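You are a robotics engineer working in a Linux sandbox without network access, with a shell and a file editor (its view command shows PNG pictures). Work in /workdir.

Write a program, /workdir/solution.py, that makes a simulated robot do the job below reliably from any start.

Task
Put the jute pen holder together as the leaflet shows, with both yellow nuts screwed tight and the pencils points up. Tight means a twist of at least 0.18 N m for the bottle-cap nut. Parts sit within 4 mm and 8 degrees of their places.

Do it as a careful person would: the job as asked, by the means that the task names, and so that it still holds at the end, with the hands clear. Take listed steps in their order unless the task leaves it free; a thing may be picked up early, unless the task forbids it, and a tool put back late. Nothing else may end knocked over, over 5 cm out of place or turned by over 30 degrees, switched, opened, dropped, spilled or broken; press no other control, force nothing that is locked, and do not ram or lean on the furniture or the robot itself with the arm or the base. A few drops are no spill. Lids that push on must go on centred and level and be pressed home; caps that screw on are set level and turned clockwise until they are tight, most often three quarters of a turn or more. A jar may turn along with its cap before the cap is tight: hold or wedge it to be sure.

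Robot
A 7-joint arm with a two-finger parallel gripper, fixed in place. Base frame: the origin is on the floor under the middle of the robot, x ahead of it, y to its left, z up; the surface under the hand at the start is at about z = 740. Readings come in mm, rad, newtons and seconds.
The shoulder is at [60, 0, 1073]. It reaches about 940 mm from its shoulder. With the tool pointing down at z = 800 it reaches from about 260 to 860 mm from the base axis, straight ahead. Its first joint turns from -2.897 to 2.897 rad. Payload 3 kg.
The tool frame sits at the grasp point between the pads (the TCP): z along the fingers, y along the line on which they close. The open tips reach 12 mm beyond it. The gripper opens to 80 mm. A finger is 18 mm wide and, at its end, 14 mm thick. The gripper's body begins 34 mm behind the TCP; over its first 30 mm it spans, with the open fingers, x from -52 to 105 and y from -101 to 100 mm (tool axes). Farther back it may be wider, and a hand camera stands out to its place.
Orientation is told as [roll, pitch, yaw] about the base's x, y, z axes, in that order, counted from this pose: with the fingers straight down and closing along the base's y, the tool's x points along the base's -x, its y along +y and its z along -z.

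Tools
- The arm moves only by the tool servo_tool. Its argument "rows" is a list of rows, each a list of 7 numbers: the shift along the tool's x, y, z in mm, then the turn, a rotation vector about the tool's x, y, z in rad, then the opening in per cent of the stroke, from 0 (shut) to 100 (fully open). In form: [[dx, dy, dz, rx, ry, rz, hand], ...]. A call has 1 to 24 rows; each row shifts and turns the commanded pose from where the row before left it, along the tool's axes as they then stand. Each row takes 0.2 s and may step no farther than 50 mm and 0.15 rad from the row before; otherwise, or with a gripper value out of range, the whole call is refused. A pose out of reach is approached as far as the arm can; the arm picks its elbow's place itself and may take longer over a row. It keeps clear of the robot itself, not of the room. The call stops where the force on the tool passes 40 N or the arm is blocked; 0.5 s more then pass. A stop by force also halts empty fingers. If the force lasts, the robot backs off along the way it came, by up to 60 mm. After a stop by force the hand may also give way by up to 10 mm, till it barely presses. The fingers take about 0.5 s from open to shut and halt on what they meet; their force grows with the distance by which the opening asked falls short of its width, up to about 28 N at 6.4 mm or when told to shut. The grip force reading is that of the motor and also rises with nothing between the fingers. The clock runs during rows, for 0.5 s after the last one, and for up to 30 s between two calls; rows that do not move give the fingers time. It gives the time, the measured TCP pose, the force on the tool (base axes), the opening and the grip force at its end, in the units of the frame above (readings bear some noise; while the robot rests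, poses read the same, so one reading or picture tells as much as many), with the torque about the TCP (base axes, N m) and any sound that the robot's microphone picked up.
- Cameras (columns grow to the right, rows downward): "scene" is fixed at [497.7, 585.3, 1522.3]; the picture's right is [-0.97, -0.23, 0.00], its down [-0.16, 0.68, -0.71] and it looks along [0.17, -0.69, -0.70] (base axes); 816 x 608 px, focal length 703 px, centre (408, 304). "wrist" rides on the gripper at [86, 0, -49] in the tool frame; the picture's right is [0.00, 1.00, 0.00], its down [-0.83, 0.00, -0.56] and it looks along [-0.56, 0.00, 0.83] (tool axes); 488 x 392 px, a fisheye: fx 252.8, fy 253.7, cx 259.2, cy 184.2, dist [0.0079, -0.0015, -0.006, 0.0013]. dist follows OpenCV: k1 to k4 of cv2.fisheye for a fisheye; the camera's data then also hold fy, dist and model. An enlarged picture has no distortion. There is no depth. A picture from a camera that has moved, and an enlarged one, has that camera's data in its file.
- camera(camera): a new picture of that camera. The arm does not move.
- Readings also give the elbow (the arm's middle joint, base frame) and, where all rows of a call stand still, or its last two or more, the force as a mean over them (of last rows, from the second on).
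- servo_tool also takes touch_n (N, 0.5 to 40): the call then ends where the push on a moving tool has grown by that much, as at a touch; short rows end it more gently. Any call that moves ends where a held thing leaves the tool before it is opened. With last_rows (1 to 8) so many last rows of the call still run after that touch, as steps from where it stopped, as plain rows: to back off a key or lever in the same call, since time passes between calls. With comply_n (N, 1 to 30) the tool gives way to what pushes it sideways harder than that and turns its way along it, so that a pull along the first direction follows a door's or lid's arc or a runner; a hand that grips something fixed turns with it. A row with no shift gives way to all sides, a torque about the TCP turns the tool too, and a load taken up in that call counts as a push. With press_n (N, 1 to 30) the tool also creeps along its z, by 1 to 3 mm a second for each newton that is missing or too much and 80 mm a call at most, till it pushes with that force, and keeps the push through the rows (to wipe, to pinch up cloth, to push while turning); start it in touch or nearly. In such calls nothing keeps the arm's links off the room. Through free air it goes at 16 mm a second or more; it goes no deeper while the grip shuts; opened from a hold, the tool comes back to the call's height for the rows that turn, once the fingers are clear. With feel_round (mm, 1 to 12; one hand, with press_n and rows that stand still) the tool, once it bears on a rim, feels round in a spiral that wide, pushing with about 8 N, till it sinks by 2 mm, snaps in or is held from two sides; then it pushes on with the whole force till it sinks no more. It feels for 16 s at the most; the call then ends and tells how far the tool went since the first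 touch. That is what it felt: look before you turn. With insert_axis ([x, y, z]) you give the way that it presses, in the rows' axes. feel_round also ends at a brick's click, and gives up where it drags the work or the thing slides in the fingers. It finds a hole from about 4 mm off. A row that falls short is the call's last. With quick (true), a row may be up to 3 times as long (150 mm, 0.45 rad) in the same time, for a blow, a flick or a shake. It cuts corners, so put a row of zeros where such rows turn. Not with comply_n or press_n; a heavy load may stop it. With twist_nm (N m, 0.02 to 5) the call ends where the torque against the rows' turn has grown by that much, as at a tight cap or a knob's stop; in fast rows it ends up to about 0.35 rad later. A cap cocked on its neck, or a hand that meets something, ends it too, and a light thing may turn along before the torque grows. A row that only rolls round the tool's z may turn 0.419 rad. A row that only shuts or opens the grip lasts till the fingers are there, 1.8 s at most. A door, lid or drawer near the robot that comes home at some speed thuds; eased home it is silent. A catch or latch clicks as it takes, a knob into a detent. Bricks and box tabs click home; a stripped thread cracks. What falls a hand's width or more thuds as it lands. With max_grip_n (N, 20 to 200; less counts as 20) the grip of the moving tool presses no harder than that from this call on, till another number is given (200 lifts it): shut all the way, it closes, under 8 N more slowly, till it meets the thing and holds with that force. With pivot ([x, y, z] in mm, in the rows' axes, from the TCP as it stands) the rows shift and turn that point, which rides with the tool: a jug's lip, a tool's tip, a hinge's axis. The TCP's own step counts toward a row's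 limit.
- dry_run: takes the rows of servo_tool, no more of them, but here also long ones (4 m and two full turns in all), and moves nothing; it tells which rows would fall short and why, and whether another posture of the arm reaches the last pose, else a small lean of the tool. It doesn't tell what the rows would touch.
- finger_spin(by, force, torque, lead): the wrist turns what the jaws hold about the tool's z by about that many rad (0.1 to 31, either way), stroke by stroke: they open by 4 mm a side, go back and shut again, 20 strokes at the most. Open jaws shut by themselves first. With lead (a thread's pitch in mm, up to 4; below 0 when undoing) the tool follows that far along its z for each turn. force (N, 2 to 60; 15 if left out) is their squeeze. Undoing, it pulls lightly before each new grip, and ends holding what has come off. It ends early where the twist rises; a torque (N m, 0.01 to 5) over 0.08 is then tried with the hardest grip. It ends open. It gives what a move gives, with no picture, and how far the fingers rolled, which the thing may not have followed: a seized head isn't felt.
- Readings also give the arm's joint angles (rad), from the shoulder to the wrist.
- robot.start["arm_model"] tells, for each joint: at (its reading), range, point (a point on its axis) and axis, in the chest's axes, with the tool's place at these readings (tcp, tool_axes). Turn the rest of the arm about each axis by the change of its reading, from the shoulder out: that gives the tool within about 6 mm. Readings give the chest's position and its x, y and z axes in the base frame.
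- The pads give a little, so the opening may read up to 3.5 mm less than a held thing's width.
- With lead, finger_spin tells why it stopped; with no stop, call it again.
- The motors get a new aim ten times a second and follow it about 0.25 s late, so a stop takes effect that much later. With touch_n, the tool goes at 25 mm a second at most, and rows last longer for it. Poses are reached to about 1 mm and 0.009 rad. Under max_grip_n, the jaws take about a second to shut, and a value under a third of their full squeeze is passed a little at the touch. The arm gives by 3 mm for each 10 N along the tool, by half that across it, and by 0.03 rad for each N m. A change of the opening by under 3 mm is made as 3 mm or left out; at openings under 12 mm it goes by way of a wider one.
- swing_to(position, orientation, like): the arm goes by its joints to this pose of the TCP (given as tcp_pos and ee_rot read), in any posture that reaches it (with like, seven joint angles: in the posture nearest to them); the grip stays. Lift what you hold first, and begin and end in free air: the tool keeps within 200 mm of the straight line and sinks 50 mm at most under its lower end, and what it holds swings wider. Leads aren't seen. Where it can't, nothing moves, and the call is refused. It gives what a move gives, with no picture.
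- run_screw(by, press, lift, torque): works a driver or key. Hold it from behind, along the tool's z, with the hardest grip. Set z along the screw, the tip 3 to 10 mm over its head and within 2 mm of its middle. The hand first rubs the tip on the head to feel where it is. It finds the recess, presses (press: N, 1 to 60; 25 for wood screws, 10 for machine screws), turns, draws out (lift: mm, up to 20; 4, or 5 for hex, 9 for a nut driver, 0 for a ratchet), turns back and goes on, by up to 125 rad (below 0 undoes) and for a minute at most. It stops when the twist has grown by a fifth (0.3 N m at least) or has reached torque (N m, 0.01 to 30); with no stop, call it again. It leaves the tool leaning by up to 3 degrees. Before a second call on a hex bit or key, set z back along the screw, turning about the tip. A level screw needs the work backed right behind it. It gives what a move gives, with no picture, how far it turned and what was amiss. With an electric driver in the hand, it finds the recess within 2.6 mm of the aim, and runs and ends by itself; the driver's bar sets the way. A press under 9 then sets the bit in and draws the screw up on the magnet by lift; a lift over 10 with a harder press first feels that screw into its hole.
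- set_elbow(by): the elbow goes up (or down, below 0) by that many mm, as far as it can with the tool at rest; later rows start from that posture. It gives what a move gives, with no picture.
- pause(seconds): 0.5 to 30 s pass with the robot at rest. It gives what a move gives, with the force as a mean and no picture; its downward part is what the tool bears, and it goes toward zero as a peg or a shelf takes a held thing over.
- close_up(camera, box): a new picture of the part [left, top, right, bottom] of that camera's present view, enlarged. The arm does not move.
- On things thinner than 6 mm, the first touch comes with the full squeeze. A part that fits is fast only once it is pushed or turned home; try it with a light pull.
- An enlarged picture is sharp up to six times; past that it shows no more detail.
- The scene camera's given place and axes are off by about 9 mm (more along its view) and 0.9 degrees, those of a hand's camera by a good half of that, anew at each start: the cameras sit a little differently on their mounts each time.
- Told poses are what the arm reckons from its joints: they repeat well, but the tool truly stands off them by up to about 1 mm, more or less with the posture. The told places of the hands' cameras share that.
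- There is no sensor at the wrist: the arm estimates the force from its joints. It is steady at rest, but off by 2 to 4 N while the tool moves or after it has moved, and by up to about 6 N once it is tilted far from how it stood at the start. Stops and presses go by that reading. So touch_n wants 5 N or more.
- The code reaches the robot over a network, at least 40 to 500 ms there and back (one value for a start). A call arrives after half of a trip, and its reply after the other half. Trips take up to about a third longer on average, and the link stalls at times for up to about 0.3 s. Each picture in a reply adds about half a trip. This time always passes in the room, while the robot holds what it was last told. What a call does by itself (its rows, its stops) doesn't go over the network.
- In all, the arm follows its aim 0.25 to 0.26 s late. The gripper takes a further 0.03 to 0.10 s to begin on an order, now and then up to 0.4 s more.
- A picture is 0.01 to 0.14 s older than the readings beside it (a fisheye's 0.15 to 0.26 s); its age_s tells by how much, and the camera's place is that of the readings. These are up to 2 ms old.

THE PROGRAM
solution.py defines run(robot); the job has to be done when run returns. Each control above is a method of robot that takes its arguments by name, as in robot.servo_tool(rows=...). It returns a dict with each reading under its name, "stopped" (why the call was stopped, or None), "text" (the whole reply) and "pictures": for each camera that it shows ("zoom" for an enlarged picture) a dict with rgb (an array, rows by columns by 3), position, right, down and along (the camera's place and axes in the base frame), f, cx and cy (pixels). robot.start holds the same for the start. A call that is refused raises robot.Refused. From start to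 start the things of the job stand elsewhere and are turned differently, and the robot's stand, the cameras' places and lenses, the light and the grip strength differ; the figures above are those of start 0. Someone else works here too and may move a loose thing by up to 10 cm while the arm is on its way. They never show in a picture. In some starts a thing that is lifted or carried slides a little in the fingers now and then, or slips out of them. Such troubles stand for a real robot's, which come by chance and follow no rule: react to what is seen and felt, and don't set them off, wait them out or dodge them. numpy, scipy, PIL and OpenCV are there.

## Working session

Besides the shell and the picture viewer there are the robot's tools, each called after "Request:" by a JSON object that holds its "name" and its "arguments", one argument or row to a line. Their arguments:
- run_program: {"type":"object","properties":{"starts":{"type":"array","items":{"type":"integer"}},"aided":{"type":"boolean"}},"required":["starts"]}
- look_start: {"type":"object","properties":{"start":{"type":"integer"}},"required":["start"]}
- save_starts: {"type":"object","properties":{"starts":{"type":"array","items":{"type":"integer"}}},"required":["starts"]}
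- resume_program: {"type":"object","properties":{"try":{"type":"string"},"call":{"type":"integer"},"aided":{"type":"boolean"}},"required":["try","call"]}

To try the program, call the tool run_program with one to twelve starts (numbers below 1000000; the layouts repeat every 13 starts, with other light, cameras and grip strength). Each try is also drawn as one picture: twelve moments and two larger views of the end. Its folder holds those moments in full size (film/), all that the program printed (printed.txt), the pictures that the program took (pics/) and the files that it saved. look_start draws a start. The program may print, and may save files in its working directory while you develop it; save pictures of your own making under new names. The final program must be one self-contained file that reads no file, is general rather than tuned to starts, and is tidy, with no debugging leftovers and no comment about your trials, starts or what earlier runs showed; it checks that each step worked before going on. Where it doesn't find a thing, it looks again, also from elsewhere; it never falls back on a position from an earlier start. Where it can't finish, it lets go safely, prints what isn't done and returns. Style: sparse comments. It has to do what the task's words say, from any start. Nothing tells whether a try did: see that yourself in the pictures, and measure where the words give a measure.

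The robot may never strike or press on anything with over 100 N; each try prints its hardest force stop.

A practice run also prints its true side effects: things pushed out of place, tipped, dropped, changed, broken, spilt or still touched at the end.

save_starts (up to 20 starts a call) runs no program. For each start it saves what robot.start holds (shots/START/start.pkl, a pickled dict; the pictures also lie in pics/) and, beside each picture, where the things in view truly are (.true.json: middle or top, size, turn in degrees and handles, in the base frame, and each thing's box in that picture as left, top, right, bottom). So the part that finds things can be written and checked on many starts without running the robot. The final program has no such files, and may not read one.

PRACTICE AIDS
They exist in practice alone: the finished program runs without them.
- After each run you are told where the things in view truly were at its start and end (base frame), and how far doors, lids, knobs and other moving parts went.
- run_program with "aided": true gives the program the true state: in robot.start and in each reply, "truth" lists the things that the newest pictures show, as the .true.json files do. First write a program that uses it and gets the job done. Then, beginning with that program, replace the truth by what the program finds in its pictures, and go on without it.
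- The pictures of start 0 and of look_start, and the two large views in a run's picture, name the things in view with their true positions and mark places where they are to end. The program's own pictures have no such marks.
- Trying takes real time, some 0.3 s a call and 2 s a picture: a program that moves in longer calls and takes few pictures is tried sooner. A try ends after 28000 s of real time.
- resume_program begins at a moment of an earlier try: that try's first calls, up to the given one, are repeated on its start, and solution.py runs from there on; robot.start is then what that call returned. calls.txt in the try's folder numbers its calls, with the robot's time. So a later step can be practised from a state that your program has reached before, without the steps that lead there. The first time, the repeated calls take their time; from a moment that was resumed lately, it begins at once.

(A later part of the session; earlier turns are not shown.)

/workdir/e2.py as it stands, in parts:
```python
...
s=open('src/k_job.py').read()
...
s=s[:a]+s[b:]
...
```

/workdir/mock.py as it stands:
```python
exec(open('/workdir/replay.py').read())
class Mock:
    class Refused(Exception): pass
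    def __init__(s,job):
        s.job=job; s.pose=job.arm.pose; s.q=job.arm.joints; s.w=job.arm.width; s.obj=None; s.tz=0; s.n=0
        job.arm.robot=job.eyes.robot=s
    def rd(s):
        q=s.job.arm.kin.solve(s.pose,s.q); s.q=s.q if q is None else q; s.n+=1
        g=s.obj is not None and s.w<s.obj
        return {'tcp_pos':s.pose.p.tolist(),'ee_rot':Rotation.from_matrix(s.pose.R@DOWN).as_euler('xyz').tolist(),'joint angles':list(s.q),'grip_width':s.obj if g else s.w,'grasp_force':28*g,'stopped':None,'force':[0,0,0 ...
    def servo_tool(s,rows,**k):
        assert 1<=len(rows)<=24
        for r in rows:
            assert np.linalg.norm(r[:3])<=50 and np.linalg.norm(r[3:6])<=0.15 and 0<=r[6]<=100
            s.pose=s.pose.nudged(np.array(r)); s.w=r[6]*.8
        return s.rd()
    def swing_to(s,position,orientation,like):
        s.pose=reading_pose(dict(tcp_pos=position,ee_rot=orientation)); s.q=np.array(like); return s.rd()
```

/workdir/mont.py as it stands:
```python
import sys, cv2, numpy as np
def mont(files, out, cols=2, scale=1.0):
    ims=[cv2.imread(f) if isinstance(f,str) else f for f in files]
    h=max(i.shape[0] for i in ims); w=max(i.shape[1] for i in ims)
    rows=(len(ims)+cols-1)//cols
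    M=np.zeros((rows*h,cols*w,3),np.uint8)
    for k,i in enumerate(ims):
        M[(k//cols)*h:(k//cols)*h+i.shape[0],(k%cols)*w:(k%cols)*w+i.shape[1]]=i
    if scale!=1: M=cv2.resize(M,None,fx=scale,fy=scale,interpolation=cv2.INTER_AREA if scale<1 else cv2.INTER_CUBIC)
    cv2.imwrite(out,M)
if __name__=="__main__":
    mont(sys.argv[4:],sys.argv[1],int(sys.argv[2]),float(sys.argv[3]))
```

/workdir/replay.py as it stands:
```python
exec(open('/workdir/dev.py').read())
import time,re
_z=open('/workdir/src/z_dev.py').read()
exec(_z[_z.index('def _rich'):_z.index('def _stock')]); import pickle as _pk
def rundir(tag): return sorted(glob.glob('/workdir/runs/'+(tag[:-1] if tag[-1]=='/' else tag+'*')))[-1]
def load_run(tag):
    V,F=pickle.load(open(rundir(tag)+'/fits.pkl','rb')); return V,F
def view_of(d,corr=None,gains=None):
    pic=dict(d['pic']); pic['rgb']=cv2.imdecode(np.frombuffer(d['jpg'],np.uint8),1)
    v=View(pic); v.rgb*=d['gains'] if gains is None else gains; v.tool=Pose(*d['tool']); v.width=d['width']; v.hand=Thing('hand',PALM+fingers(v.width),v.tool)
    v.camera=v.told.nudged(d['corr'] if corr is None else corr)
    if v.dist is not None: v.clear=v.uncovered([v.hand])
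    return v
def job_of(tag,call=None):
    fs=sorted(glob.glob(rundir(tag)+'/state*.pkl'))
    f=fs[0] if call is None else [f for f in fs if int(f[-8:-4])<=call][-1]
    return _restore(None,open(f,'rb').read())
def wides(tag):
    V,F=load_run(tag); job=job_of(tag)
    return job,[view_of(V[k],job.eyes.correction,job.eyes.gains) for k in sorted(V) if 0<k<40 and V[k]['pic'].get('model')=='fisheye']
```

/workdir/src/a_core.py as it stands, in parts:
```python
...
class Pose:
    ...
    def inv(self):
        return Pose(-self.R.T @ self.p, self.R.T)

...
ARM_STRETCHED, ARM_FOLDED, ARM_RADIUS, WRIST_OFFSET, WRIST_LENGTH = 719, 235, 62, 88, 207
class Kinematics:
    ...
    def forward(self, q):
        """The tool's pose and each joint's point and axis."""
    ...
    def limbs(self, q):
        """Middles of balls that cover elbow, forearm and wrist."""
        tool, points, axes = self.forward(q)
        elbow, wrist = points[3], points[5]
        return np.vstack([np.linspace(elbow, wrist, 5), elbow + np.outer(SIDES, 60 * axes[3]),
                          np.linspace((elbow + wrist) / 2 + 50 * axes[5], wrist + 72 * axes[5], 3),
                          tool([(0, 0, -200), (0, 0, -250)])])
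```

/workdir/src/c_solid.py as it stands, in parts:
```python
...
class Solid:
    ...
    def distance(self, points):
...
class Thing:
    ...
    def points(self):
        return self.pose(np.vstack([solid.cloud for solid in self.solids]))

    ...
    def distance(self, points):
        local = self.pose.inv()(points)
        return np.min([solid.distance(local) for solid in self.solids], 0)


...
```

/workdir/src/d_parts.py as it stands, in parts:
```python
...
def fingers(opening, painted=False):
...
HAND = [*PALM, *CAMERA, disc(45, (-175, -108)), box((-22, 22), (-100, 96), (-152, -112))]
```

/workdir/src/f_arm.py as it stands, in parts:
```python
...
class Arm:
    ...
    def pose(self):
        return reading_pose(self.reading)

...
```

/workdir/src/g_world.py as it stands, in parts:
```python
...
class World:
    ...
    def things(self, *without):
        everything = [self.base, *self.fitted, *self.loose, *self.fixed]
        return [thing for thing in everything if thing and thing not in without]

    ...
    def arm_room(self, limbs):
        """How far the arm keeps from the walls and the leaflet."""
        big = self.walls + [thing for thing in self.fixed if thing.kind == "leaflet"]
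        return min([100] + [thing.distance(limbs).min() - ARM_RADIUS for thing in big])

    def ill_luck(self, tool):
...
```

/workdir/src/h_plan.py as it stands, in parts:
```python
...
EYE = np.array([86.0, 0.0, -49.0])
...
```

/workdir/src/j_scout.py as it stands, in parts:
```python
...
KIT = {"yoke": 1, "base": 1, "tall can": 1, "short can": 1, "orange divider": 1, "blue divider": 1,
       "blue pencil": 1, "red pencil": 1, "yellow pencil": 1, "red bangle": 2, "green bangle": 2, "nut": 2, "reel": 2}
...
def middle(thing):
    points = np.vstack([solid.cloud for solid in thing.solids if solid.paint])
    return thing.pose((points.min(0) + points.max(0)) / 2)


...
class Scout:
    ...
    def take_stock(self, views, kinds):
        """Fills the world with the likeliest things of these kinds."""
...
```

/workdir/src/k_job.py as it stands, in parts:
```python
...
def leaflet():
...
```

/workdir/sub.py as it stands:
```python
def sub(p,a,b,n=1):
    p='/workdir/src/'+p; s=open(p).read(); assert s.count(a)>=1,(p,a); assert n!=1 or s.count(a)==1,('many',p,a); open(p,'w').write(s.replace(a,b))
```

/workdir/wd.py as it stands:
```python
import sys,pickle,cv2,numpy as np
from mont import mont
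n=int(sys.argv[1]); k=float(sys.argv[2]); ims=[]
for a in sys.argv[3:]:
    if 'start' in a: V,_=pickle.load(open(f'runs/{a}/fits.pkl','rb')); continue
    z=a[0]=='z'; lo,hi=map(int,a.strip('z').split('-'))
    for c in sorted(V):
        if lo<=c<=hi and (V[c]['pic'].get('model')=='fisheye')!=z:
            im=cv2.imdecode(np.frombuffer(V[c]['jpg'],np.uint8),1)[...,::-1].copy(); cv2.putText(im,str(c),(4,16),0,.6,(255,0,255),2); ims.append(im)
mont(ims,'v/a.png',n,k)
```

```bash
cd /workdir && awk '/^\[ *(61[1-9]|62[0-9]|63[0-9]|64[0-5]) /' runs/024_start74/log.txt | cut -c1-200
```

```text
[ 611 1105.4]     fit red pencil     sh 0.93 d [-0.28 -1.34  1.14] deg [ 1.2 -0.2  0. ] 0.1s
[ 611 1105.4]         truth err [-2.27 -0.34  0.34] tilt 0 mine 1.2
[ 611 1105.4]   traced True
[ 611 1105.4] === STEP fit the yellow pencil [  0. -41.  20.]
[ 611 1105.4] STATE yellow pencil
[ 611 1105.4]   plan c1.4+3.9 w7 at [-3.  0. 72.] tilt 70 pick hd -11 roll 18 op 17 rm 1.1 slack 145
[ 615 1115.5]     fit yellow pencil  sh 0.90 d [0.75 0.51 0.31] deg [-0.  0. -0.] 0.0s
[ 615 1115.5]         truth err [0.3  0.15 0.1 ] tilt 90 mine 90.0
[ 615 1115.5]     fit yellow pencil  sh 0.71 d [ -0.24 -11.31   0.27] deg [-0.  0.  0.] 0.0s
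[ 615 1115.5]         truth err [0.53 2.27 0.06] tilt 90 mine 90.0
[ 615 1115.5]     fit yellow pencil  sh 0.64 d [0.77 0.05 0.2 ] deg [ 0. -0.  0.] 0.0s
[ 615 1115.5]     fit yellow pencil  sh 0.69 d [ 1.63 10.55  0.22] deg [-0.  0.  0.] 0.0s
[ 615 1115.5]     fit yellow pencil  sh 0.76 d [ 0.58 -1.46  0.25] deg [-0.  0.  0.] 0.0s
[ 615 1115.5]     fit yellow pencil  sh 0.53 d [ 0.68 -0.51  0.21] deg [ 0.  -0.   0.1] 0.0s
[ 615 1115.5]         truth err [-0.41 -8.34  0.1 ] tilt 90 mine 90.0
[ 617 1120.7]       move ok err [ 0.37 -0.2   0.97] mrad [ 4. -4.  1.] F [0.2, 0.2, 2.0] touch
[ 618 1122.1]       grip (-7,) -> 6.2 21.8 F [0.5, -0.8, 2.2]
[ 620 1125.2]   taken width 6.2
[ 620 1125.2]   put seat [  0. -41.  20.] c0.1 hd 138 op 15 rm 12.0 lift 0
[ 622 1127.1] REFUSED swing_to it found no way there; nothing moved
[ 626 1136.6]     fit yellow pencil  sh 0.72 d [-0.    0.45  0.66] deg [0.7 0.  0.1] 0.1s
[ 626 1136.6]         truth err [-0.35 -0.7  -0.25] tilt 4 mine 0.5
[ 626 1136.6]     fit base           sh 0.67 d [ 0.41 -0.2   0.18] deg [0.  0.  0.1] 0.2s
[ 626 1136.6]         truth err [-2.52 -0.74 -0.12] tilt 0 mine 0.0
[ 628 1139.7]     fit yellow pencil  sh 0.72 d [-0.   -0.03 -0.97] deg [ 0.1  0.  -0. ] 0.1s
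[ 628 1139.7]         truth err [-0.6   0.19 -0.18] tilt 5 mine 0.3
[ 628 1139.7]     fit base           sh 0.64 d [0.28 0.58 0.22] deg [ 0.  0. -0.] 0.4s
[ 628 1139.7]         truth err [-2.24 -0.16 -0.09] tilt 0 mine 0.0
[ 628 1139.7]   sight (46, 'base') foot 60.6 offset [0.28 0.58 0.  ]
[ 631 1145.5]       move STOP err [0.21 0.35 6.59] mrad [ 2. -1. -0.] F [0.5, -1.1, 1.9] touch
[ 631 1145.5]   touch error 0.4
[ 633 1147.1]     fit yellow pencil  sh 0.64 d [-0.    0.01  0.06] deg [0.2 0.  0. ] 0.1s
[ 633 1147.1]         truth err [-1.12 -0.24 -0.51] tilt 5 mine 0.3
[ 633 1147.1]     fit base           sh 0.61 d [0.4  0.8  0.29] deg [0. 0. 0.] 0.4s
[ 633 1147.1]         truth err [-2.12  0.08 -0.01] tilt 0 mine 0.0
[ 633 1147.1]   sight (46, 'base') foot 54.3 offset [0.4 0.8 0. ]
[ 636 1152.9]       move STOP err [0.28 0.33 6.65] mrad [ 0. -4.  1.] F [-0.3, -0.2, 0.9] touch
[ 636 1152.9]   touch error 0.3
[ 638 1154.5]     fit yellow pencil  sh 0.63 d [-0.    0.04 -0.02] deg [0.1 0.  0. ] 0.1s
[ 638 1154.5]         truth err [-0.42 -0.33 -1.07] tilt 6 mine 0.2
[ 638 1154.5]     fit base           sh 0.61 d [0.31 0.65 0.39] deg [0. 0. 0.] 0.4s
[ 638 1154.5]         truth err [-2.21 -0.08  0.08] tilt 0 mine 0.0
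[ 638 1154.5]   sight (46, 'base') foot 54.7 offset [0.31 0.65 0.  ]
[ 641 1160.4]       move STOP err [ 0.21 -0.27  6.73] mrad [-1. -2. -0.] F [0.6, 0.0, 1.8] touch
[ 641 1160.4]   touch error 0.3
[ 643 1162.0]     fit yellow pencil  sh 0.70 d [ 0.   -0.03  0.04] deg [-0.  0. -0.] 0.1s
[ 643 1162.0]         truth err [-0.47 -0.16 -0.24] tilt 6 mine 0.2
[ 643 1162.0]     fit base           sh 0.59 d [0.5  0.7  0.29] deg [0. 0. 0.] 0.4s
[ 643 1162.0]         truth err [-2.02 -0.02 -0.01] tilt 0 mine 0.0
[ 643 1162.0]   sight (46, 'base') foot 54.6 offset [0.5 0.7 0. ]
```

```bash
cd /workdir && cat t_top.py; python t_top.py 024_start72 198 && cp v/a.png v/b.png; python wd.py 2 1.2 024_start72 184-192
```

```text
exec(open('/workdir/mock.py').read())
def top(job,c=None,k=1.0,extra=()):
    w=job.world; c=w.middle if c is None else c
    im=np.full((1000,1000,3),255,np.uint8)
    def dots(P,col):
        for p in P: cv2.circle(im,(int(500+k*(p[0]-c[0])),int(500-k*(p[1]-c[1]))),1,col,-1)
    dots(w.bare,(200,255,200)); dots(w.clutter,(200,200,200))
    for t in w.walls+w.fixed: dots(t.points(),(0,0,0))
    for t in [w.base]+w.fitted: dots(t.points()[::3],(255,0,0))
    for t in w.loose: dots(t.points()[::3],(0,0,255))
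    dots([job.arm.kin.shoulder],(0,128,0))
    for P,col in extra: dots(P,col)
    cv2.imwrite('/workdir/v/a.png',im)
if __name__=='__main__' and len(sys.argv)>2:
    job=job_of(sys.argv[1]+'/',int(sys.argv[2])); top(job,k=.8)
    F=job.scout.frame.inv()
    for t in job.world.fixed: print(t.kind,(F*t.pose).p,np.degrees((F*t.pose).yaw))
    print([s.pose.p for s in job.world.walls[0].solids])
cradle [0. 0. 0.] 1.8329216748361496e-16
leaflet [ -7.508 101.758   0.   ] -11.272524320353343
pencil rack [218.389 -25.316   0.   ] 7.339540200776527e-15
divider rack [-203.206  -14.784    0.   ] 7.339540200776527e-15
[array([-420., -250.,  350.]), array([-365., -714.,  310.])]
```

View /workdir/v/b.png

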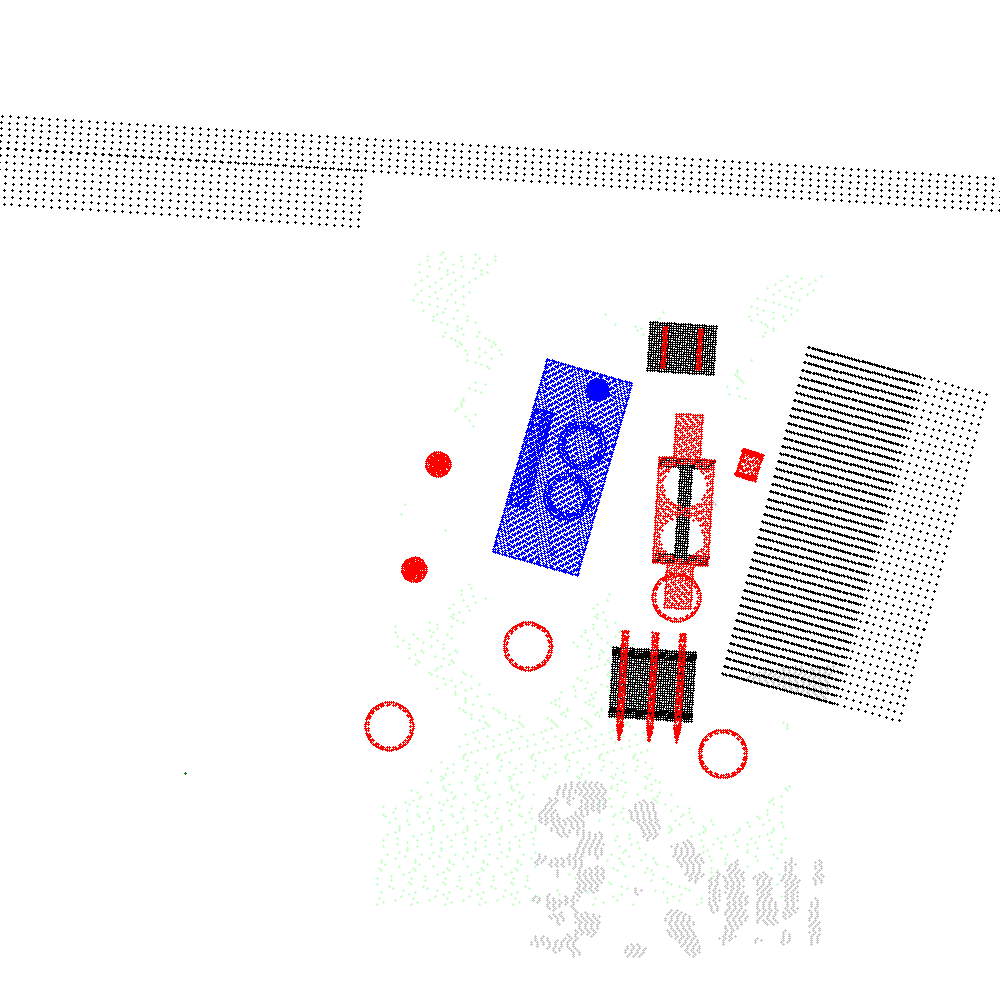

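View /workdir/v/a.png

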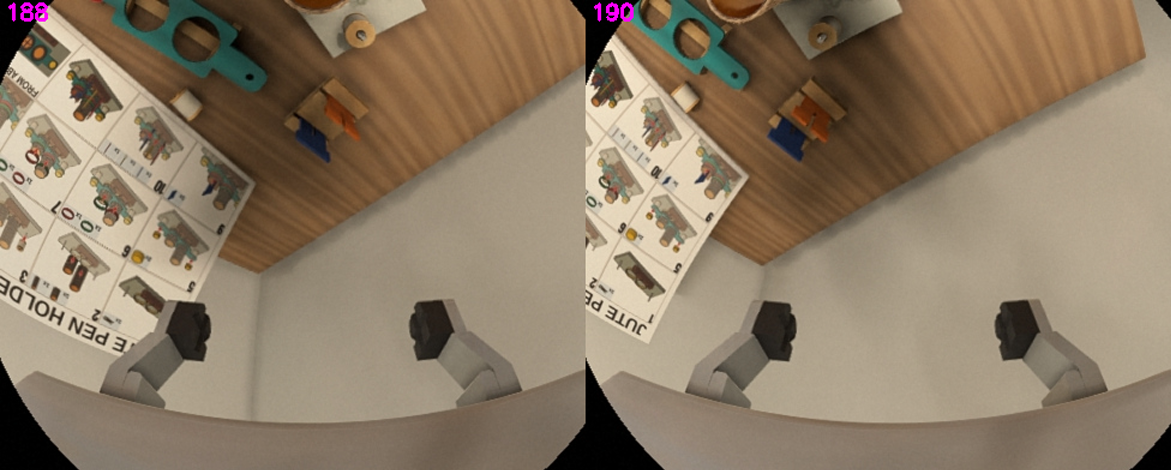

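```bash
cd /workdir && grep -A4 "arm was blocked" runs/0[12]*/log.txt | grep -E "blocked;|move|at \[" | sed 's/the commanded pose is now the measured one//; s/runs\///; s/\/log.txt//' | cut -c1-190 | head -60; sed -n '200,206p' runs/024_start72/calls.txt | cut -c1-600
```

```text
018_start7:[ 170  287.1]   stopped: the arm was blocked;  F [-0.4, -0.6, -3.4] T [-0.1, 0.0, -0.07]
018_start7-[ 172  289.8]       move STOP err [-1.1  -9.19 26.59] mrad [ 31.  -7. -27.] F [0.1, -0.9, -0.9] 
018_start7-[ 173  292.4]       move STOP err [  0.3  -13.59   4.89] mrad [ 7. -5. -6.] F [0.5, -0.4, -2.4] 
018_start7:[ 174  294.8]   stopped: stopped in row 3: the arm was blocked;  F [1.0, 0.8, -2.1] T [-0.18, 0.03, -0.01]
018_start7-[ 174  294.8]       move STOP err [ -0.8  -14.69   1.19] mrad [ 4. -1. -0.] F [1.0, 0.8, -2.1] 
018_start7-[ 175  297.3]       move STOP err [ -0.4  -14.69  -0.21] mrad [ 4. -1. -0.] F [-0.8, 0.2, -0.8] 
018_start7-[ 176  299.8]       move STOP err [ -0.4  -14.19  -0.11] mrad [ 4. -1. -0.] F [1.1, -0.9, -2.6] 
018_start7-[ 177  302.3]       move STOP err [ -0.2  -13.79  -0.11] mrad [ 4. -1. -0.] F [1.0, 1.3, -2.0] 
018_start7:[ 178  303.9]   stopped: stopped in row 3: the arm was blocked;  F [0.1, -1.5, -0.5] T [0.09, -0.09, 0.04]
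018_start7-[ 178  303.9]       move STOP err [-0.7  -2.69  0.59] mrad [ 4. -1. -0.] F [0.1, -1.5, -0.5] 
022_start6:[ 219  440.2]   stopped: stopped in row 5: the arm was blocked;  F [-3.0, -0.4, -1.4] T [-0.24, -0.43, 0.24]
023_start60-[  96  172.0]       move STOP err [  47.53 -101.89    0.52] mrad [-1. -2. -9.] F [0.1, -1.9, 1.6] 
023_start60-[  96  172.0]       at [ 344.3  415.8 1054.5] q [ 0.99  0.09  0.    1.95 -0.05  1.44 -0.13]
023_start60-[ 105  184.3]       move STOP err [  47.53 -101.19   -0.08] mrad [ 0. -0. -5.] F [-0.4, -0.3, 0.8] 
023_start60-[ 105  184.3]       at [ 344.3  416.5 1053.9] q [ 0.93  0.09  0.06  1.95 -0.05  1.44 -0.13]
023_start60-[ 114  199.3]       move STOP err [  47.93 -101.6    -0.18] mrad [-1. -2. -7.] F [0.1, -1.6, 1.5] 
023_start60-[ 114  199.3]       at [ 344.7  416.1 1053.8] q [ 1.01  0.09 -0.02  1.95 -0.05  1.44 -0.13]
023_start60-[ 123  213.0]       move STOP err [  47.52 -100.91   -0.67] mrad [ 0. -0. -9.] F [-0.2, -2.3, 2.1] 
023_start60-[ 123  213.0]       at [ 344.3  416.8 1053.3] q [ 0.89  0.1   0.1   1.95 -0.06  1.44 -0.12]
023_start60-[ 132  226.2]       move STOP err [ 45.62 -90.31   0.23] mrad [ 0. -0. -9.] F [-0.1, -1.8, 2.7] 
023_start60-[ 132  226.2]       at [ 342.4  427.4 1054.2] q [ 1.02  0.12 -0.01  1.92 -0.04  1.45 -0.12]
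023_start60-[ 141  239.8]       move STOP err [  47.71 -100.81    0.03] mrad [  1.   2. -11.] F [0.1, -0.1, 0.8] 
023_start60-[ 141  239.8]       at [ 344.5  416.9 1054. ] q [ 0.95  0.1   0.04  1.95 -0.05  1.45 -0.12]
023_start60-[ 150  252.0]       move STOP err [  47.8  -102.11    0.73] mrad [ 3. -4. -6.] F [-1.1, -0.4, 2.0] 
023_start60-[ 150  252.0]       at [ 344.6  415.6 1054.7] q [ 0.89  0.09  0.1   1.95 -0.06  1.44 -0.12]
023_start60-[ 159  265.6]       move STOP err [  47.59 -101.62    0.33] mrad [-1.  3. -8.] F [-0.1, -1.0, 2.3] 
023_start60-[ 159  265.6]       at [ 344.4  416.1 1054.3] q [ 0.99  0.09  0.    1.95 -0.05  1.45 -0.13]
023_start60-[ 168  280.9]       move STOP err [  46.99 -101.23   -0.17] mrad [ 0.  1. -7.] F [0.1, -0.8, 1.6] 
023_start60-[ 168  280.9]       at [ 343.8  416.5 1053.8] q [ 0.93  0.09  0.06  1.95 -0.05  1.44 -0.13]
023_start60-[ 177  293.0]       move STOP err [  47.69 -101.43    0.23] mrad [ 4.  0. -6.] F [-0.9, -1.3, 1.0] 
023_start60-[ 177  293.0]       at [ 344.5  416.3 1054.2] q [ 1.03  0.09 -0.04  1.95 -0.04  1.44 -0.14]
023_start60-[ 186  304.3]       move STOP err [ 46.19 -89.83   0.13] mrad [ 3.  1. -8.] F [0.5, -1.8, 0.1] 
023_start60-[ 186  304.3]       at [ 343.   427.9 1054.1] q [ 0.9   0.12  0.11  1.91 -0.05  1.45 -0.11]
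024_start72:[ 204  295.7]   stopped: stopped in row 8: the arm was blocked;  F [0.7, 1.8, 1.8] T [-0.02, 0.22, -0.16]
024_start72-[ 204  295.7]       move STOP err [ 1.56  0.53 17.54] mrad [ 1. -3. -1.] F [0.7, 1.8, 1.8] touch
024_start72-[ 204  295.7]       at [765.9 385.7 773.7] q [ 0.61  1.14 -0.13  1.11 -0.25  0.68  1.06]
024_start72-[ 205  298.4]       move ok err [-0.07 -0.42  0.69] mrad [ 0. -2.  0.] F [-1.2, 0.4, 0.9] touch
024_start72:[ 211  310.8]   stopped: stopped in row 4: the arm was blocked;  F [-1.7, 0.7, 1.3] T [0.03, -0.07, -0.08]
024_start72-[ 211  310.8]       move STOP err [1.12 0.15 2.5 ] mrad [ 7. -4.  2.] F [-1.7, 0.7, 1.3] 
024_start72:[ 212  311.8]   stopped: stopped in row 3: the arm was blocked;  F [-1.0, 1.1, 1.5] T [0.03, 0.0, -0.13]
024_start72-[ 212  311.8]       move STOP err [ 2.72  0.44 41.43] mrad [ 9. -5.  1.] F [-1.0, 1.1, 1.5] touch
024_start72-[ 212  311.8]       at [766.1 386.2 797.1] q [ 0.65  1.06 -0.17  1.24 -0.46  0.56 -1.88]
024_start72-[ 213  313.8]       move ok err [-0.13  0.03  0.38] mrad [0. 0. 0.] F [-1.1, 2.0, 2.1] touch
024_start72:[ 220  327.4]   stopped: stopped in row 7: the arm was blocked;  F [-0.3, 1.8, 3.4] T [-0.07, 0.1, -0.26]
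024_start72-[ 220  327.4]       move STOP err [-3.79  2.48 15.1 ] mrad [-0.  3. -4.] F [-0.3, 1.8, 3.4] touch
024_start72-[ 220  327.4]       at [763.2 406.3 780.7] q [ 0.58  1.09 -0.07  1.24 -0.14  0.43 -0.62]
024_start72-[ 221  330.0]       move ok err [ 0.22 -0.74  1.32] mrad [-0.  0.  1.] F [-0.9, 0.4, 0.7] touch
200 290.9 s servo_tool
201 292.1 s servo_tool
202 292.1 s close_up
203 293.6 s servo_tool
204 295.7 s servo_tool
205 298.4 s servo_tool
206 302.4 s servo_tool
```

```bash
cd /workdir && cat > t_x.py <<'P'
exec(open('/workdir/mock.py').read())
job=job_of('024_start72/',198); k=job.arm.kin; w=job.world
for q in ([0.61,1.14,-0.13,1.11,-0.25,0.68,1.06],[0.65,1.06,-0.17,1.24,-0.46,0.56,-1.88],[0.58,1.09,-0.07,1.24,-0.14,0.43,-0.62]):
    t,P,A=k.forward(q); print(t.p,t.R[:,2],'elbow',P[3],'wrist',P[5],'cam',t(EYE))
    L=k.limbs(q)
    for th in w.things():
        a=th.distance(L).min()-ARM_RADIUS; b=min(s.distance(t.inv()(th.points())).min() for s in HAND+fingers(48))
        if min(a,b)<30: print('   ',th.kind,round(a),round(b))
P
python t_x.py
```

```text
[769.714 380.856 777.191] [ 0.333 -0.109 -0.937] elbow [ 329.489  175.491 1130.799] wrist [638.806 342.995 956.174] cam [676.758 410.968 792.986]
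    tall can 0 69
    yoke 121 28
    reel 145 4
    leaflet 131 27
[768.582 383.596 799.979] [ 0.468 -0.139 -0.873] elbow [ 319.564  179.977 1156.722] wrist [623.851 339.722 966.673] cam [816.951 367.03  884.732]
    tall can -2 85
    reel 165 21
[764.014 407.171 783.858] [ 0.381  0.097 -0.919] elbow [ 329.374  169.777 1146.347] wrist [622.462 333.583 942.643] cam [725.344 320.496 811.95 ]
    tall can -5 37
    yoke 122 19
    reel 151 15
    cradle 127 24
    leaflet 143 13
```

```bash
cd /workdir && python - <<'P'
from sub import sub
sub('g_world.py','''        """How far the arm keeps from the walls and the leaflet."""
        big = self.walls + [thing for thing in self.fixed if thing.kind == "leaflet"]
        return min([100] + [thing.distance(limbs).min() - ARM_RADIUS for thing in big])
''','''        """How far the arm keeps from whatever stands tall."""
        tall = [thing for thing in self.things() if thing.kind.endswith(("leaflet", "can", "pencil"))
                and thing.pose.lean < 1]
        return min([100] + [thing.distance(limbs).min() - ARM_RADIUS for thing in self.walls + tall])
''')
P
cat t_dry.py
```

```text
exec(open('/workdir/mock.py').read())
import sys
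for tag in sys.argv[1:]:
    job=job_of(tag+'/'); mk=Mock(job); w=job.world; arm=job.arm; mv=job.mover
    out=[]; T=time.process_time()
    _r=Mover.route
    for step in job.left:
        if step.screw: 
            nut=w.fitted[-1]; nut.pose=w.base.pose*step.seat; continue
        try:
            n0=mk.n
            things=[t for t in w.loose if t.kind==step.kind]
            t=time.process_time(); th,g,st,direct=job.choose(things,step); tp=time.process_time()-t
            tips = st.pose([(x, y * st.opening / 2, 12) for x in (-9, 9) for y in SIDES])[:, 2].min()
            rise = way_out(st.pose) * (th.points()[:, 2].max() + 32 - tips)
            t=time.process_time(); mv.travel(st.pose.moved(rise), st.joints, st.opening); t1=time.process_time()-t
            mk.obj=g.width; job.chances=3; job.take(th,g,st.pose,st.exit)
            job.grasp.pose=mv.held.pose.inv()
            put=plan_put(job.targets(job.in_hand(),[step]),job.grasp)
            t=time.process_time(); mv.travel(job.tool_at(step,put,step.gates[0][0]+42),put.joints); t2=time.process_time()-t
            mv.go(put.pose); mv.held=None; mk.obj=None; arm.grip(put.opening)
            w.fitted.append(part(step.kind,w.base.pose*step.seat)); job.withdraw(max(45,w.fitted[-1].points()[:,2].max()+35-arm.pose.p[2]))
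            out.append(f'{step.kind[:9]}{"" if direct else "*"} c{g.cost+st.cost:.0f} {"" if st.exit is not None and not st.exit.any() else st.exit} {tp:.0f}/{t1:.1f}/{t2:.1f}s n{mk.n-n0}')
        except Exception as e:
            out.append(f'{step.kind} !!! {e!r}'); mv.held=None; mk.obj=None
            w.fitted.append(part(step.kind,w.base.pose*step.seat))
    print(tag,'; '.join(out),round(time.process_time()-T))
```

```bash
cd /workdir && export OMP_NUM_THREADS=1; (python t_dry.py 024_start65 024_start66 024_start67 024_start68 024_start69 024_start70 023_start64 > /tmp/d1.txt 2>&1 &); python t_dry.py 024_start71 024_start72 024_start73 024_start74 024_start75 024_start76 > /tmp/d2.txt 2>&1; sleep 20; cat /tmp/d1.txt /tmp/d2.txt | sed -E 's/ +[0-9]+\/[0-9.]+\/[0-9.]+s n[0-9]+//g' | cut -c1-420
```

```text
024_start65 short can c3; tall can c0; reel c0; reel c0; yoke c3; nut c0; nut c0; red bangl c0; green ban c0; green ban c0; red bangl c0; orange di c2; blue divi c3; red penci c1; yellow pe c0; blue penc c1 21
024_start66 short can c0; tall can c0; reel c0; reel c0; yoke c3; nut c0; nut c0; red bangl c1; green ban c0; green ban c0 [ -6.156 -16.914   0.   ]; red bangl c0; orange di c1; blue divi c1; red penci c2; yellow pe c0; blue penc c0 20
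024_start67 short can c0; tall can c0; reel c0; reel* c12; yoke c3; nut c0; nut c0; red bangl c0; green ban c0; green ban c0; red bangl c0; orange di c1; blue divi c2; red penci c1; yellow pe c0; blue penc c0 24
024_start68 short can c0; tall can c0; reel c0; reel c0; yoke c3; nut c0; nut c1; red bangl c0; green ban c0; green ban c0; red bangl c0; orange di c1; blue divi c2; red penci c2; yellow pe c0; blue penc c0 21
024_start69 short can c0; tall can c0; reel c0; reel c0; yoke c12; nut c0; nut c1; red bangl c0; green ban c0; green ban c0; red bangl c0; orange divider !!! AttributeError("'NoneType' object has no attribute 'spin'"); blue divi c6; red penci c2; yellow pe c4; blue penc c1 16
024_start70 short can c0; tall can c0; reel c0; reel* c13; yoke c3; nut c0; nut c0; red bangl c0; green ban c0; green ban c0; red bangl c5 [ 9.235 25.372  0.   ]; orange di c2; blue divi c2; red penci c2; yellow pe c0; blue penc c0 24
023_start64 short can c0; tall can c0; reel c0; reel c0; yoke c3; nut c0; nut* c18; red bangl c0; green ban c1; green ban c0; red bangl c0; orange di c1; blue divi c1; red penci c1; yellow pe c0; blue penc c0 23
024_start71 short can c0; tall can c0; reel c1; reel c2; yoke c7; nut c0; nut c0; red bangl c0; green ban c0; green ban c0; red bangle !!! Setback('the red bangle cannot be gripped where it is'); orange di c3; blue divi c9; red penci c2; yellow pe c8; blue penc c1 23
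024_start72 short can c0; tall can c1; reel c0; reel* c24; yoke c4; nut c0; nut c0; red bangl c0; green ban c1; green ban c0; red bangl c0; orange di c1; blue divi c3; red penci c2; yellow pe c2; blue penc c1 24
024_start73 short can c0; tall can c1; reel c0; reel c1; yoke c4; nut c1; nut c0; red bangl c0; green ban c0; green ban c0; red bangl c0; orange di c1; blue divi c1; red penci c1; yellow pe c0; blue penc c0 18
024_start74 short can c0; tall can c0; reel c0; reel* c18; yoke c3; nut c0; nut c0; red bangl c0; green ban c0; green ban c0; red bangl c0; orange di c2; blue divi c4; red penci c1; yellow pe c5; blue penc c0 23
024_start75 short can c0; tall can c1; reel c0; reel c0; yoke c5; nut c1; nut c0; red bangl c0; green ban c0; green ban c0; red bangl c0; orange di c5; blue divi c4; red penci c2; yellow pe c3; blue penc c1 18
024_start76 short can c0; tall can c0; reel c0; reel c0; yoke c4; nut c1; nut c0; red bangl c0; green ban c0; green ban c0; red bangl c0; orange di c1; blue divi c1; red penci c1; yellow pe c0; blue penc c0 24
```

```bash
cd /workdir && cat > t_stock.py <<'P'
exec(open('/workdir/mock.py').read())
for tag in sys.argv[1:]:
    job,views=wides(tag+'/'); w=job.world
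    old=[w.base]+w.loose; oldleaf=w.fixed[1]; racks=w.fixed[2:]
    t=time.process_time(); job.scout.take_stock(views,KIT); t=time.process_time()-t
    new=[w.base]+w.loose; out=[]
    for o in old:
        d=min([np.linalg.norm(middle(o)-middle(n)) for n in new if n.kind==o.kind]+[999])
        if d>(16 if 'pencil' in o.kind else 6): out.append(f'{o.kind} {d:.0f}')
    print(tag,len(old),len(new),out,'leaf',np.linalg.norm(oldleaf.pose.p-w.fixed[1].pose.p).round(),f'{t:.0f}s',flush=True)
    pickle.dump((w.fixed[1].pose.p,w.fixed[1].pose.R),open(f'runs/{tag}/leaf.pkl','wb'))
P
export OMP_NUM_THREADS=1; (python t_stock.py $(ls runs | grep ^023_) > /tmp/d1.txt 2>&1 &); python t_stock.py $(ls runs | grep ^024_) > /tmp/d2.txt 2>&1; sleep 20; cat /tmp/d1.txt /tmp/d2.txt
```

```text
023_start52 17 17 [] leaf 0.0 20s
023_start53 17 17 [] leaf 0.0 21s
023_start54 17 17 [] leaf 0.0 20s
023_start55 17 17 [] leaf 0.0 20s
023_start56 17 17 [] leaf 0.0 20s
023_start57 17 17 [] leaf 0.0 20s
023_start58 17 17 [] leaf 71.0 20s
023_start59 17 17 [] leaf 0.0 21s
023_start60 17 17 ['blue divider 396', 'reel 110'] leaf 2.0 20s
023_start62 17 17 [] leaf 176.0 20s
023_start63 17 17 [] leaf 0.0 20s
023_start64 17 17 [] leaf 0.0 19s
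024_start65 17 17 [] leaf 0.0 21s
024_start66 17 17 [] leaf 0.0 20s
024_start67 17 17 [] leaf 0.0 18s
024_start68 17 17 [] leaf 0.0 18s
024_start69 17 17 [] leaf 0.0 20s
024_start70 17 17 [] leaf 0.0 20s
024_start71 17 17 [] leaf 168.0 20s
024_start72 17 17 [] leaf 0.0 20s
024_start73 17 17 [] leaf 0.0 20s
024_start74 17 17 [] leaf 170.0 19s
024_start75 17 17 [] leaf 177.0 20s
024_start76 17 17 [] leaf 0.0 19s
```

```bash
cd /workdir && cat > t_x.py <<'P'
exec(open('/workdir/mock.py').read())
job,views=wides('023_start60/'); w=job.world
print([(t.kind,middle(t).round()) for t in w.loose if t.kind in('reel','blue divider','orange divider')], len(views))
job.scout.take_stock(views,KIT)
print([(t.kind,middle(t).round()) for t in w.loose if t.kind in('reel','blue divider','orange divider')])
P
python t_x.py; python an.py 023_start60 | cut -c1-300 | head -8; python an.py 024_start69 | grep -E "yoke|divider" | cut -c1-260; ls runs/023_start60 | grep -v -E "^f0|^state"
```

```text
[('orange divider', array([647., 384., 771.])), ('blue divider', array([672.,  -8., 771.])), ('reel', array([415.,  22., 756.])), ('reel', array([683., 367., 756.]))] 6
[('orange divider', array([647., 382., 771.])), ('blue divider', array([690., 387., 771.])), ('reel', array([415.,  22., 756.])), ('reel', array([702., 476., 756.]))]
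##### 023_start60

   0 short can      c0.1+0.1 t10 rm10.4 sl 112: 100(e1.8) |put c0.2 rm17.7 l0: 92 b90 93 b88 83 > low18.9 81 True
  82 tall can       c0.9+0.4 t-30 rm16.5 sl 210: 18 <SEARCH tall can [343.37 453.87 798.06]> <stopped: stopped in row 2: the arm was blocked (hand on something outs> <!!! SETBACK the way was blocked>
  96 tall can       <SEARCH tall can [343.37 453.87 798.06]> <stopped: stopped in row 2: the arm was blocked (hand on something outs> <!!! SETBACK the way was blocked>
 105 tall can       <SEARCH tall can [343.37 453.87 798.06]> <stopped: stopped in row 2: the arm was blocked (hand on something outs> <!!! SETBACK the way was blocked>
 114 tall can       <SEARCH tall can [343.37 453.87 798.06]> <stopped: stopped in row 2: the arm was blocked (hand on something outs> <!!! SETBACK the way was blocked>
 123 tall can       <SEARCH tall can [343.37 453.87 798.06]> <stopped: stopped in row 2: the arm was blocked (hand on something outs> <!!! SETBACK the way was blocked>
 157 yoke           c4.6+7.9 t-0 rm1.0 sl 5: 84(e1.6) |put c0.3 rm10.1 l0: <FORCED drop yoke from 141> <SOUND heard: thud> <!!! SETBACK the yoke slipped out>
 172 yoke           <SEARCH yoke [585.44 629.03 884.31]> 75 <CONFIRM True yoke [584.9 626.8 759.1] tilt 0 TRUTH [([585.0, 626.0, 758.0], -49.0, 0)]> False
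 186 yoke           c4.6+6.9 t-0 rm1.1 sl 8: 86 |put c7.3 rm10.3 l0: 82 b70 78 t86(e1.7) 82 > 75 s94 74 > 72 b68(e1.8) 57 > STOP2 low52.7 74(e1.7) True
 759 orange divider STOPOVER c1.0+0.7 t32 rm12.0 sl 28: 93 86 |put c0.3 rm12.0 l0: 87 low0.4
 781 orange divider c0.5+0.1 t-0 rm12.0 sl 188: 76 |put c0.4 rm4.5 l0: 93 b75 94 s95 93 > low48.5 87(e3.1) True
 807 blue divider   c2.1+4.4 t-46 rm12.0 sl 5: 100 |put c0.7 rm4.9 l2: 89 b74 91 o78(e2.3) 75 > 64 o52(e2.9) 44 > low50.0 42 True
calls.txt
film
film.png
fits.pkl
leaf.pkl
log.txt
pics
printed.txt
solution.py
```

```bash
cd /workdir && python an.py $(ls runs | grep -E "^02[234]_") | grep -E "pencil.*STOP[4-9]" | sed -E 's/<touch error ([-0-9.]+)>/te\1/g' | cut -c1-330; echo; python an.py 024_start70 024_start68 | grep -E "####|divider|pencil" | sed -E 's/<touch error ([-0-9.]+)>/te\1/g' | cut -c1-420
```

```text
##### 024_start70
 541 orange divider c0.6+1.2 t10 rm12.0 sl 21: 84 |put c0.3 rm3.3 l0: 81 b79 86(e1.7) s91 90 > low48.4 88(e2.6) True
 568 blue divider   c0.9+1.3 t-30 rm12.0 sl 28: 97(e1.9) <FORCED drop blue divider from 52> <!!! SETBACK the blue divider slipped out>
 582 blue divider   <SEARCH blue divider [ 887.2  -172.31  818.72]> 76(e1.7) <CONFIRM True blue divider [ 889.8 -174.4  771.4] tilt 0 TRUTH [([889.0, -173.0, 772.0], -135.0, 4)]> False
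 596 blue divider   c0.9+1.4 t-30 rm12.0 sl 25: 45(e2.5) <SEARCH blue divider [ 889.75 -174.43  771.36]> 75(e1.9) <CONFIRM True blue divider [ 889.8 -174.6  771.4] tilt 0 TRUTH [([889.0, -173.0, 772.0], -135.0, 4)]> False
 614 blue divider   c0.9+1.4 t-30 rm12.0 sl 25: 44(e2.7) <SEARCH blue divider [ 889.79 -174.57  771.41]> 76(e1.8) <CONFIRM True blue divider [ 889.8 -174.4  771.3] tilt 0 TRUTH [([889.0, -173.0, 772.0], -135.0, 4)]> False
 632 blue divider   c0.9+1.4 t-30 rm12.0 sl 25: 45(e2.5) <SEARCH blue divider [ 889.82 -174.44  771.33]> 77(e1.6) <CONFIRM True blue divider [ 889.5 -174.4  771.5] tilt 0 TRUTH [([889.0, -173.0, 772.0], -135.0, 4)]> False
 650 blue divider   c0.9+1.4 t-30 rm12.0 sl 25: 44(e2.7) <SEARCH blue divider [ 889.54 -174.44  771.5 ]> 76(e1.9) <CONFIRM True blue divider [ 889.7 -174.5  771.2] tilt 0 TRUTH [([889.0, -173.0, 772.0], -135.0, 4)]> False
 668 blue divider   c0.9+1.4 t-30 rm12.0 sl 25: 45(e2.7) <SEARCH blue divider [ 889.7  -174.52  771.18]> 76 <CONFIRM True blue divider [ 889.5 -174.3  771.8] tilt 0 TRUTH [([889.0, -173.0, 772.0], -135.0, 4)]> False
 686 blue divider   c0.9+1.4 t-30 rm12.0 sl 26: 41(e2.9) <SEARCH blue divider [ 889.5  -174.28  771.83]> 74(e2.0) <CONFIRM True blue divider [ 889.9 -174.5  771.1] tilt 0 TRUTH [([889.0, -173.0, 772.0], -135.0, 4)]> False
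 704 blue divider   c0.9+1.4 t-30 rm12.0 sl 25: 44(e2.7) <SEARCH blue divider [ 889.94 -174.52  771.14]> 75(e2.2) <CONFIRM True blue divider [ 889.8 -174.7  770.9] tilt 0 TRUTH [([889.0, -173.0, 772.0], -135.0, 4)]> False
 722 blue divider   c0.9+1.4 t-30 rm12.0 sl 25: 47(e2.6) <SEARCH blue divider [ 889.76 -174.67  770.86]> 76(e2.0) <CONFIRM True blue divider [ 889.7 -174.7  771.4] tilt 0 TRUTH [([889.0, -173.0, 772.0], -135.0, 4)]> False
 740 blue divider   c0.9+1.4 t-30 rm12.0 sl 25: 41(e2.8) <SEARCH blue divider [ 889.75 -174.73  771.36]> 74(e2.1) <CONFIRM True blue divider [ 889.8 -174.6  771. ] tilt 0 TRUTH [([889.0, -173.0, 772.0], -135.0, 4)]> False
 758 blue divider   c0.9+1.4 t-30 rm12.0 sl 25: 45(e2.7) <SEARCH blue divider [ 889.77 -174.63  771.  ]> 75(e2.0) <CONFIRM True blue divider [ 889.7 -174.7  771.2] tilt 0 TRUTH [([889.0, -173.0, 772.0], -135.0, 4)]> False
 776 blue divider   c0.9+1.4 t-30 rm12.0 sl 25: 46(e2.4) <SEARCH blue divider [ 889.67 -174.7   771.24]> 76 <CONFIRM True blue divider [ 889.7 -174.3  771.7] tilt 0 TRUTH [([889.0, -173.0, 772.0], -135.0, 4)]> False
 794 blue divider   c0.9+1.4 t-30 rm12.0 sl 25: 43(e2.6) <SEARCH blue divider [ 889.65 -174.3   771.66]> 75(e1.8) <CONFIRM True blue divider [ 889.7 -174.6  771.4] tilt 0 TRUTH [([889.0, -173.0, 772.0], -135.0, 4)]> False
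 812 blue divider   c0.9+1.4 t-30 rm12.0 sl 25: 45(e2.7) <SEARCH blue divider [ 889.68 -174.57  771.37]> 77 <CONFIRM True blue divider [ 889.5 -174.3  771.7] tilt 0 TRUTH [([889.0, -173.0, 772.0], -135.0, 4)]> False
 830 blue divider   c0.9+1.4 t-30 rm12.0 sl 26: 39(e3.0) <SEARCH blue divider [ 889.54 -174.31  771.66]> 76(e1.7) <CONFIRM True blue divider [ 889.7 -174.5  771.6] tilt 0 TRUTH [([889.0, -173.0, 772.0], -135.0, 4)]> False
 848 blue divider   c0.9+1.4 t-30 rm12.0 sl 25: 44(e2.6) <SEARCH blue divider [ 889.71 -174.47  771.57]> 75(e1.6) <CONFIRM True blue divider [ 889.7 -174.4  771.5] tilt 0 TRUTH [([889.0, -173.0, 772.0], -135.0, 4)]> False
 866 blue divider   c0.9+1.4 t-30 rm12.0 sl 25: 45(e2.7) |put c0.5 rm4.5 l0: 90 b54 83 o97 67 > 60 o81(e2.0) 47 > low48.3 28(e3.4) b69 67(e4.1) b71 49 True
 910 red pencil     c1.0+0.4 t54 rm3.4 sl 130: 94 |put c0.8 rm10.1 l0: <FORCED drop red pencil from 160> <SOUND heard: thud> <!!! SETBACK the red pencil slipped out>
 924 red pencil     <SEARCH red pencil [ 562.15 -442.95  899.24]> 78 <CONFIRM True red pencil [ 568.  -441.2  757.8] tilt 90 TRUTH [([566.0, -443.0, 758.0], 109.0, 90)]> False
 938 red pencil     c0.4+0.9 t70 rm2.4 sl 139: 93 |put c1.6 rm7.0 l0: 68 b82 85 b83 84 > STOP3 low21.8 87 True
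 965 yellow pencil  c0.0+0.4 t54 rm3.4 sl 80: 86 <FORCED drop yellow pencil from 66> <!!! SETBACK the yellow pencil slipped out>
 980 yellow pencil  <SEARCH yellow pencil [ 591.34 -471.73  805.11]> 84 <CONFIRM True yellow pencil [ 590.7 -471.8  757.3] tilt 90 TRUTH [([590.0, -474.0, 758.0], -45.0, 90)]> False
 995 yellow pencil  c0.0+0.5 t54 rm3.2 sl 79: 89 |put c0.1 rm12.0 l0: 71 b64 64 b85 62 > STOP3 low21.9 71 True
1022 blue pencil    c0.0+0.5 t54 rm3.0 sl 149: 88 |put c0.1 rm12.0 l0: <FORCED drop blue pencil from 175> <SOUND heard: thud> <!!! SETBACK the blue pencil slipped out>
1038 blue pencil    <SEARCH blue pencil [ 596.09 -338.39  930.89]> 84 <CONFIRM True blue pencil [ 646.5 -433.   743.2] tilt 90 TRUTH [([647.0, -436.0, 744.0], -10.0, 90)]> False
1052 blue pencil    <planning rough=True True 0.5s> STOPOVER c7.1+1.1 t78 rm5.4 sl 91: 67(e1.7) <SEARCH blue pencil [ 646.53 -432.98  743.2 ]> 81 <CONFIRM True blue pencil [ 646.9 -432.8  743.2] tilt 90 TRUTH [([647.0, -436.0, 744.0], -10.0, 90)]> False
1071 blue pencil    <planning rough=True True 0.5s> STOPOVER c7.1+1.2 t78 rm5.2 sl 91: 69(e1.8) <SEARCH blue pencil [ 646.88 -432.76  743.25]> 85 <CONFIRM True blue pencil [ 646.6 -432.9  743.1] tilt 90 TRUTH [([647.0, -436.0, 744.0], -10.0, 90)]> False
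1090 blue pencil    <planning rough=True True 0.5s> STOPOVER c7.1+1.1 t78 rm5.4 sl 91: 60(e1.9) <SEARCH blue pencil [ 646.6  -432.85  743.06]> 84 <CONFIRM True blue pencil [ 646.6 -432.8  743.2] tilt 90 TRUTH [([647.0, -436.0, 744.0], -10.0, 90)]> False
1109 blue pencil    <planning rough=True True 0.4s> STOPOVER c7.1+1.1 t78 rm5.4 sl 91: 65(e1.7) <SEARCH blue pencil [ 646.6  -432.76  743.21]> 74 <CONFIRM True blue pencil [ 646.7 -432.8  743.1] tilt 90 TRUTH [([647.0, -436.0, 744.0], -10.0, 90)]> False
1128 blue pencil    <planning rough=True True 0.4s> STOPOVER c7.1+1.1 t78 rm5.4 sl 91: 63(e1.9) <SEARCH blue pencil [ 646.74 -432.78  743.11]> 78 <CONFIRM True blue pencil [ 646.9 -432.9  743. ] tilt 90 TRUTH [([647.0, -436.0, 744.0], -10.0, 90)]> False
1147 blue pencil    <planning rough=True True 0.4s> STOPOVER c7.1+1.2 t78 rm5.1 sl 91: 60(e2.1) <SEARCH blue pencil [ 646.94 -432.94  742.97]> 80 <CONFIRM True blue pencil [ 646.6 -432.9  743.2] tilt 90 TRUTH [([647.0, -436.0, 744.0], -10.0, 90)]> False
1166 blue pencil    <planning rough=True True 0.4s> STOPOVER c7.1+1.1 t78 rm5.4 sl 91: 62 <SEARCH blue pencil [ 646.59 -432.91  743.25]> 81 <CONFIRM True blue pencil [ 646.7 -432.9  743.2] tilt 90 TRUTH [([647.0, -436.0, 744.0], -10.0, 90)]> False
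1185 blue pencil    <planning rough=True True 0.4s> STOPOVER c7.1+1.1 t78 rm5.3 sl 91: 67(e1.9)
1189 blue pencil    <planning rough=True True 0.3s> STOPOVER c6.5+0.8 t-61 rm6.9 sl 101: 78(e1.8)
1194 blue pencil    <planning rough=True True 0.4s> STOPOVER c7.1+0.9 t78 rm5.8 sl 91: 63(e1.7) 82(e1.8) |put c0.5 rm12.0 l0: 57(e1.7) STOP3 low6.2
1216 blue pencil    c6.0+0.4 t54 rm12.0 sl 165: 98 |put c0.2 rm12.0 l0: 82 b76 83 b66 81 > STOP3 low22.0 75 True
##### 024_start68
 482 orange divider c0.6+0.6 t10 rm12.0 sl 35: 98 |put c0.2 rm3.5 l0: <FORCED drop orange divider from 169> <SOUND heard: thud> <!!! SETBACK the orange divider slipped out>
 499 orange divider <SEARCH orange divider [591.52 483.07 937.11]> 85 <CONFIRM True orange divider [624.8 486.5 741.6] tilt 90 TRUTH [([626.0, 486.0, 742.0], -82.0, 90)]> False
 513 orange divider <planning rough=True True 0.3s> STOPOVER c7.5+0.8 t-85 rm4.8 sl 49: 90 STOP2 93 |put c12.1 rm12.0 l0: 94 low2.2
 535 orange divider STOPOVER c7.4+4.0 t-66 rm2.5 sl 224: 87 96 |put c0.6 rm12.0 l0: 86 low0.3
 559 orange divider c0.5+0.2 t-0 rm12.0 sl 190: 87 |put c0.2 rm5.0 l0: 81 b72 84 s82 85 > low47.9 79(e2.6) True
 586 blue divider   c0.9+1.1 t-30 rm12.0 sl 32: 100 <FORCED drop blue divider from 53> <!!! SETBACK the blue divider slipped out>
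 600 blue divider   <SEARCH blue divider [667.77 567.42 820.92]> 95 <CONFIRM True blue divider [709.2 572.3 750.4] tilt 107 TRUTH [([710.0, 571.0, 750.0], -87.0, 107)]> False
 614 blue divider   <planning rough=True True 0.3s> STOPOVER c6.1+6.5 t44 rm1.3 sl 3: 93 44(e9.5) |put c18.5 rm12.0 l12: 42 <!!! SETBACK the blue divider has slid in the fingers>
 629 blue divider   43 |put c24.6 rm12.0 l0: 41(e2.4) STOP3 low18.5 <SEARCH blue divider [352.35 521.75 749.82]> 79(e2.7) <CONFIRM True blue divider [350.7 520.9 743.5] tilt 90 TRUTH [([353.0, 521.0, 742.0], -30.0, 90)]> False
 655 blue divider   c6.1+0.1 t56 rm12.0 sl 51: 90(e1.7) |put c2.2 rm5.1 l0: 78 b93 75 o98(e1.9) 72 > 70 o89(e1.6) 71 > STOP5 low47.0 88 True
 688 red pencil     c0.2+1.4 t46 rm2.4 sl 207: 96 |put c1.3 rm12.0 l0: 90 b83 74 b85 71 > STOP2 low21.5 89(e1.8) True
 716 yellow pencil  c0.0+0.5 t54 rm3.2 sl 178: 80 |put c0.1 rm10.3 l0: <FORCED drop yellow pencil from 187> <SOUND heard: thud> <!!! SETBACK the yellow pencil slipped out>
 737 yellow pencil  <SEARCH yellow pencil [622.38 298.51 946.95]> 77 <CONFIRM True yellow pencil [701.1 357.2 744.2] tilt 90 TRUTH [([702.0, 354.0, 746.0], 40.0, 93)]> False
 751 yellow pencil  <planning rough=True True 0.8s> STOPOVER c6.5+3.3 t-61 rm2.1 sl 70: 71(e1.7) 66 |put c0.1 rm12.0 l0: 69 STOP3 low6.5
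 772 yellow pencil  c6.4+2.7 t70 rm12.0 sl 242: 98
 777 yellow pencil  c6.4+2.6 t70 rm12.0 sl 241: 99 |put c0.1 rm10.2 l0: 94(e1.7) b76 95(e2.0) b85 87(e1.7) > low21.2 100(e2.6) True
 801 blue pencil    c0.0+0.5 t54 rm3.2 sl 236: 94 |put c0.1 rm10.4 l0: 79 b83 80 b68 80 > STOP3 low21.8 76 TrueTraceback (most recent call last):
  File "/workdir/an.py", line 15, in <module>
    if best and c!=list(best)[0][0]: flush()
                                     ~~~~~^^
  File "/workdir/an.py", line 8, in flush
    for (c,k),(sh,e) in best.items(): out+=f' {k[:1] if k!=kind else ""}{int(sh*100)}'+(f'(e{e:.1f})' if e>1.6 else '')
                                                           ^^^^
NameError: name 'kind' is not defined
```

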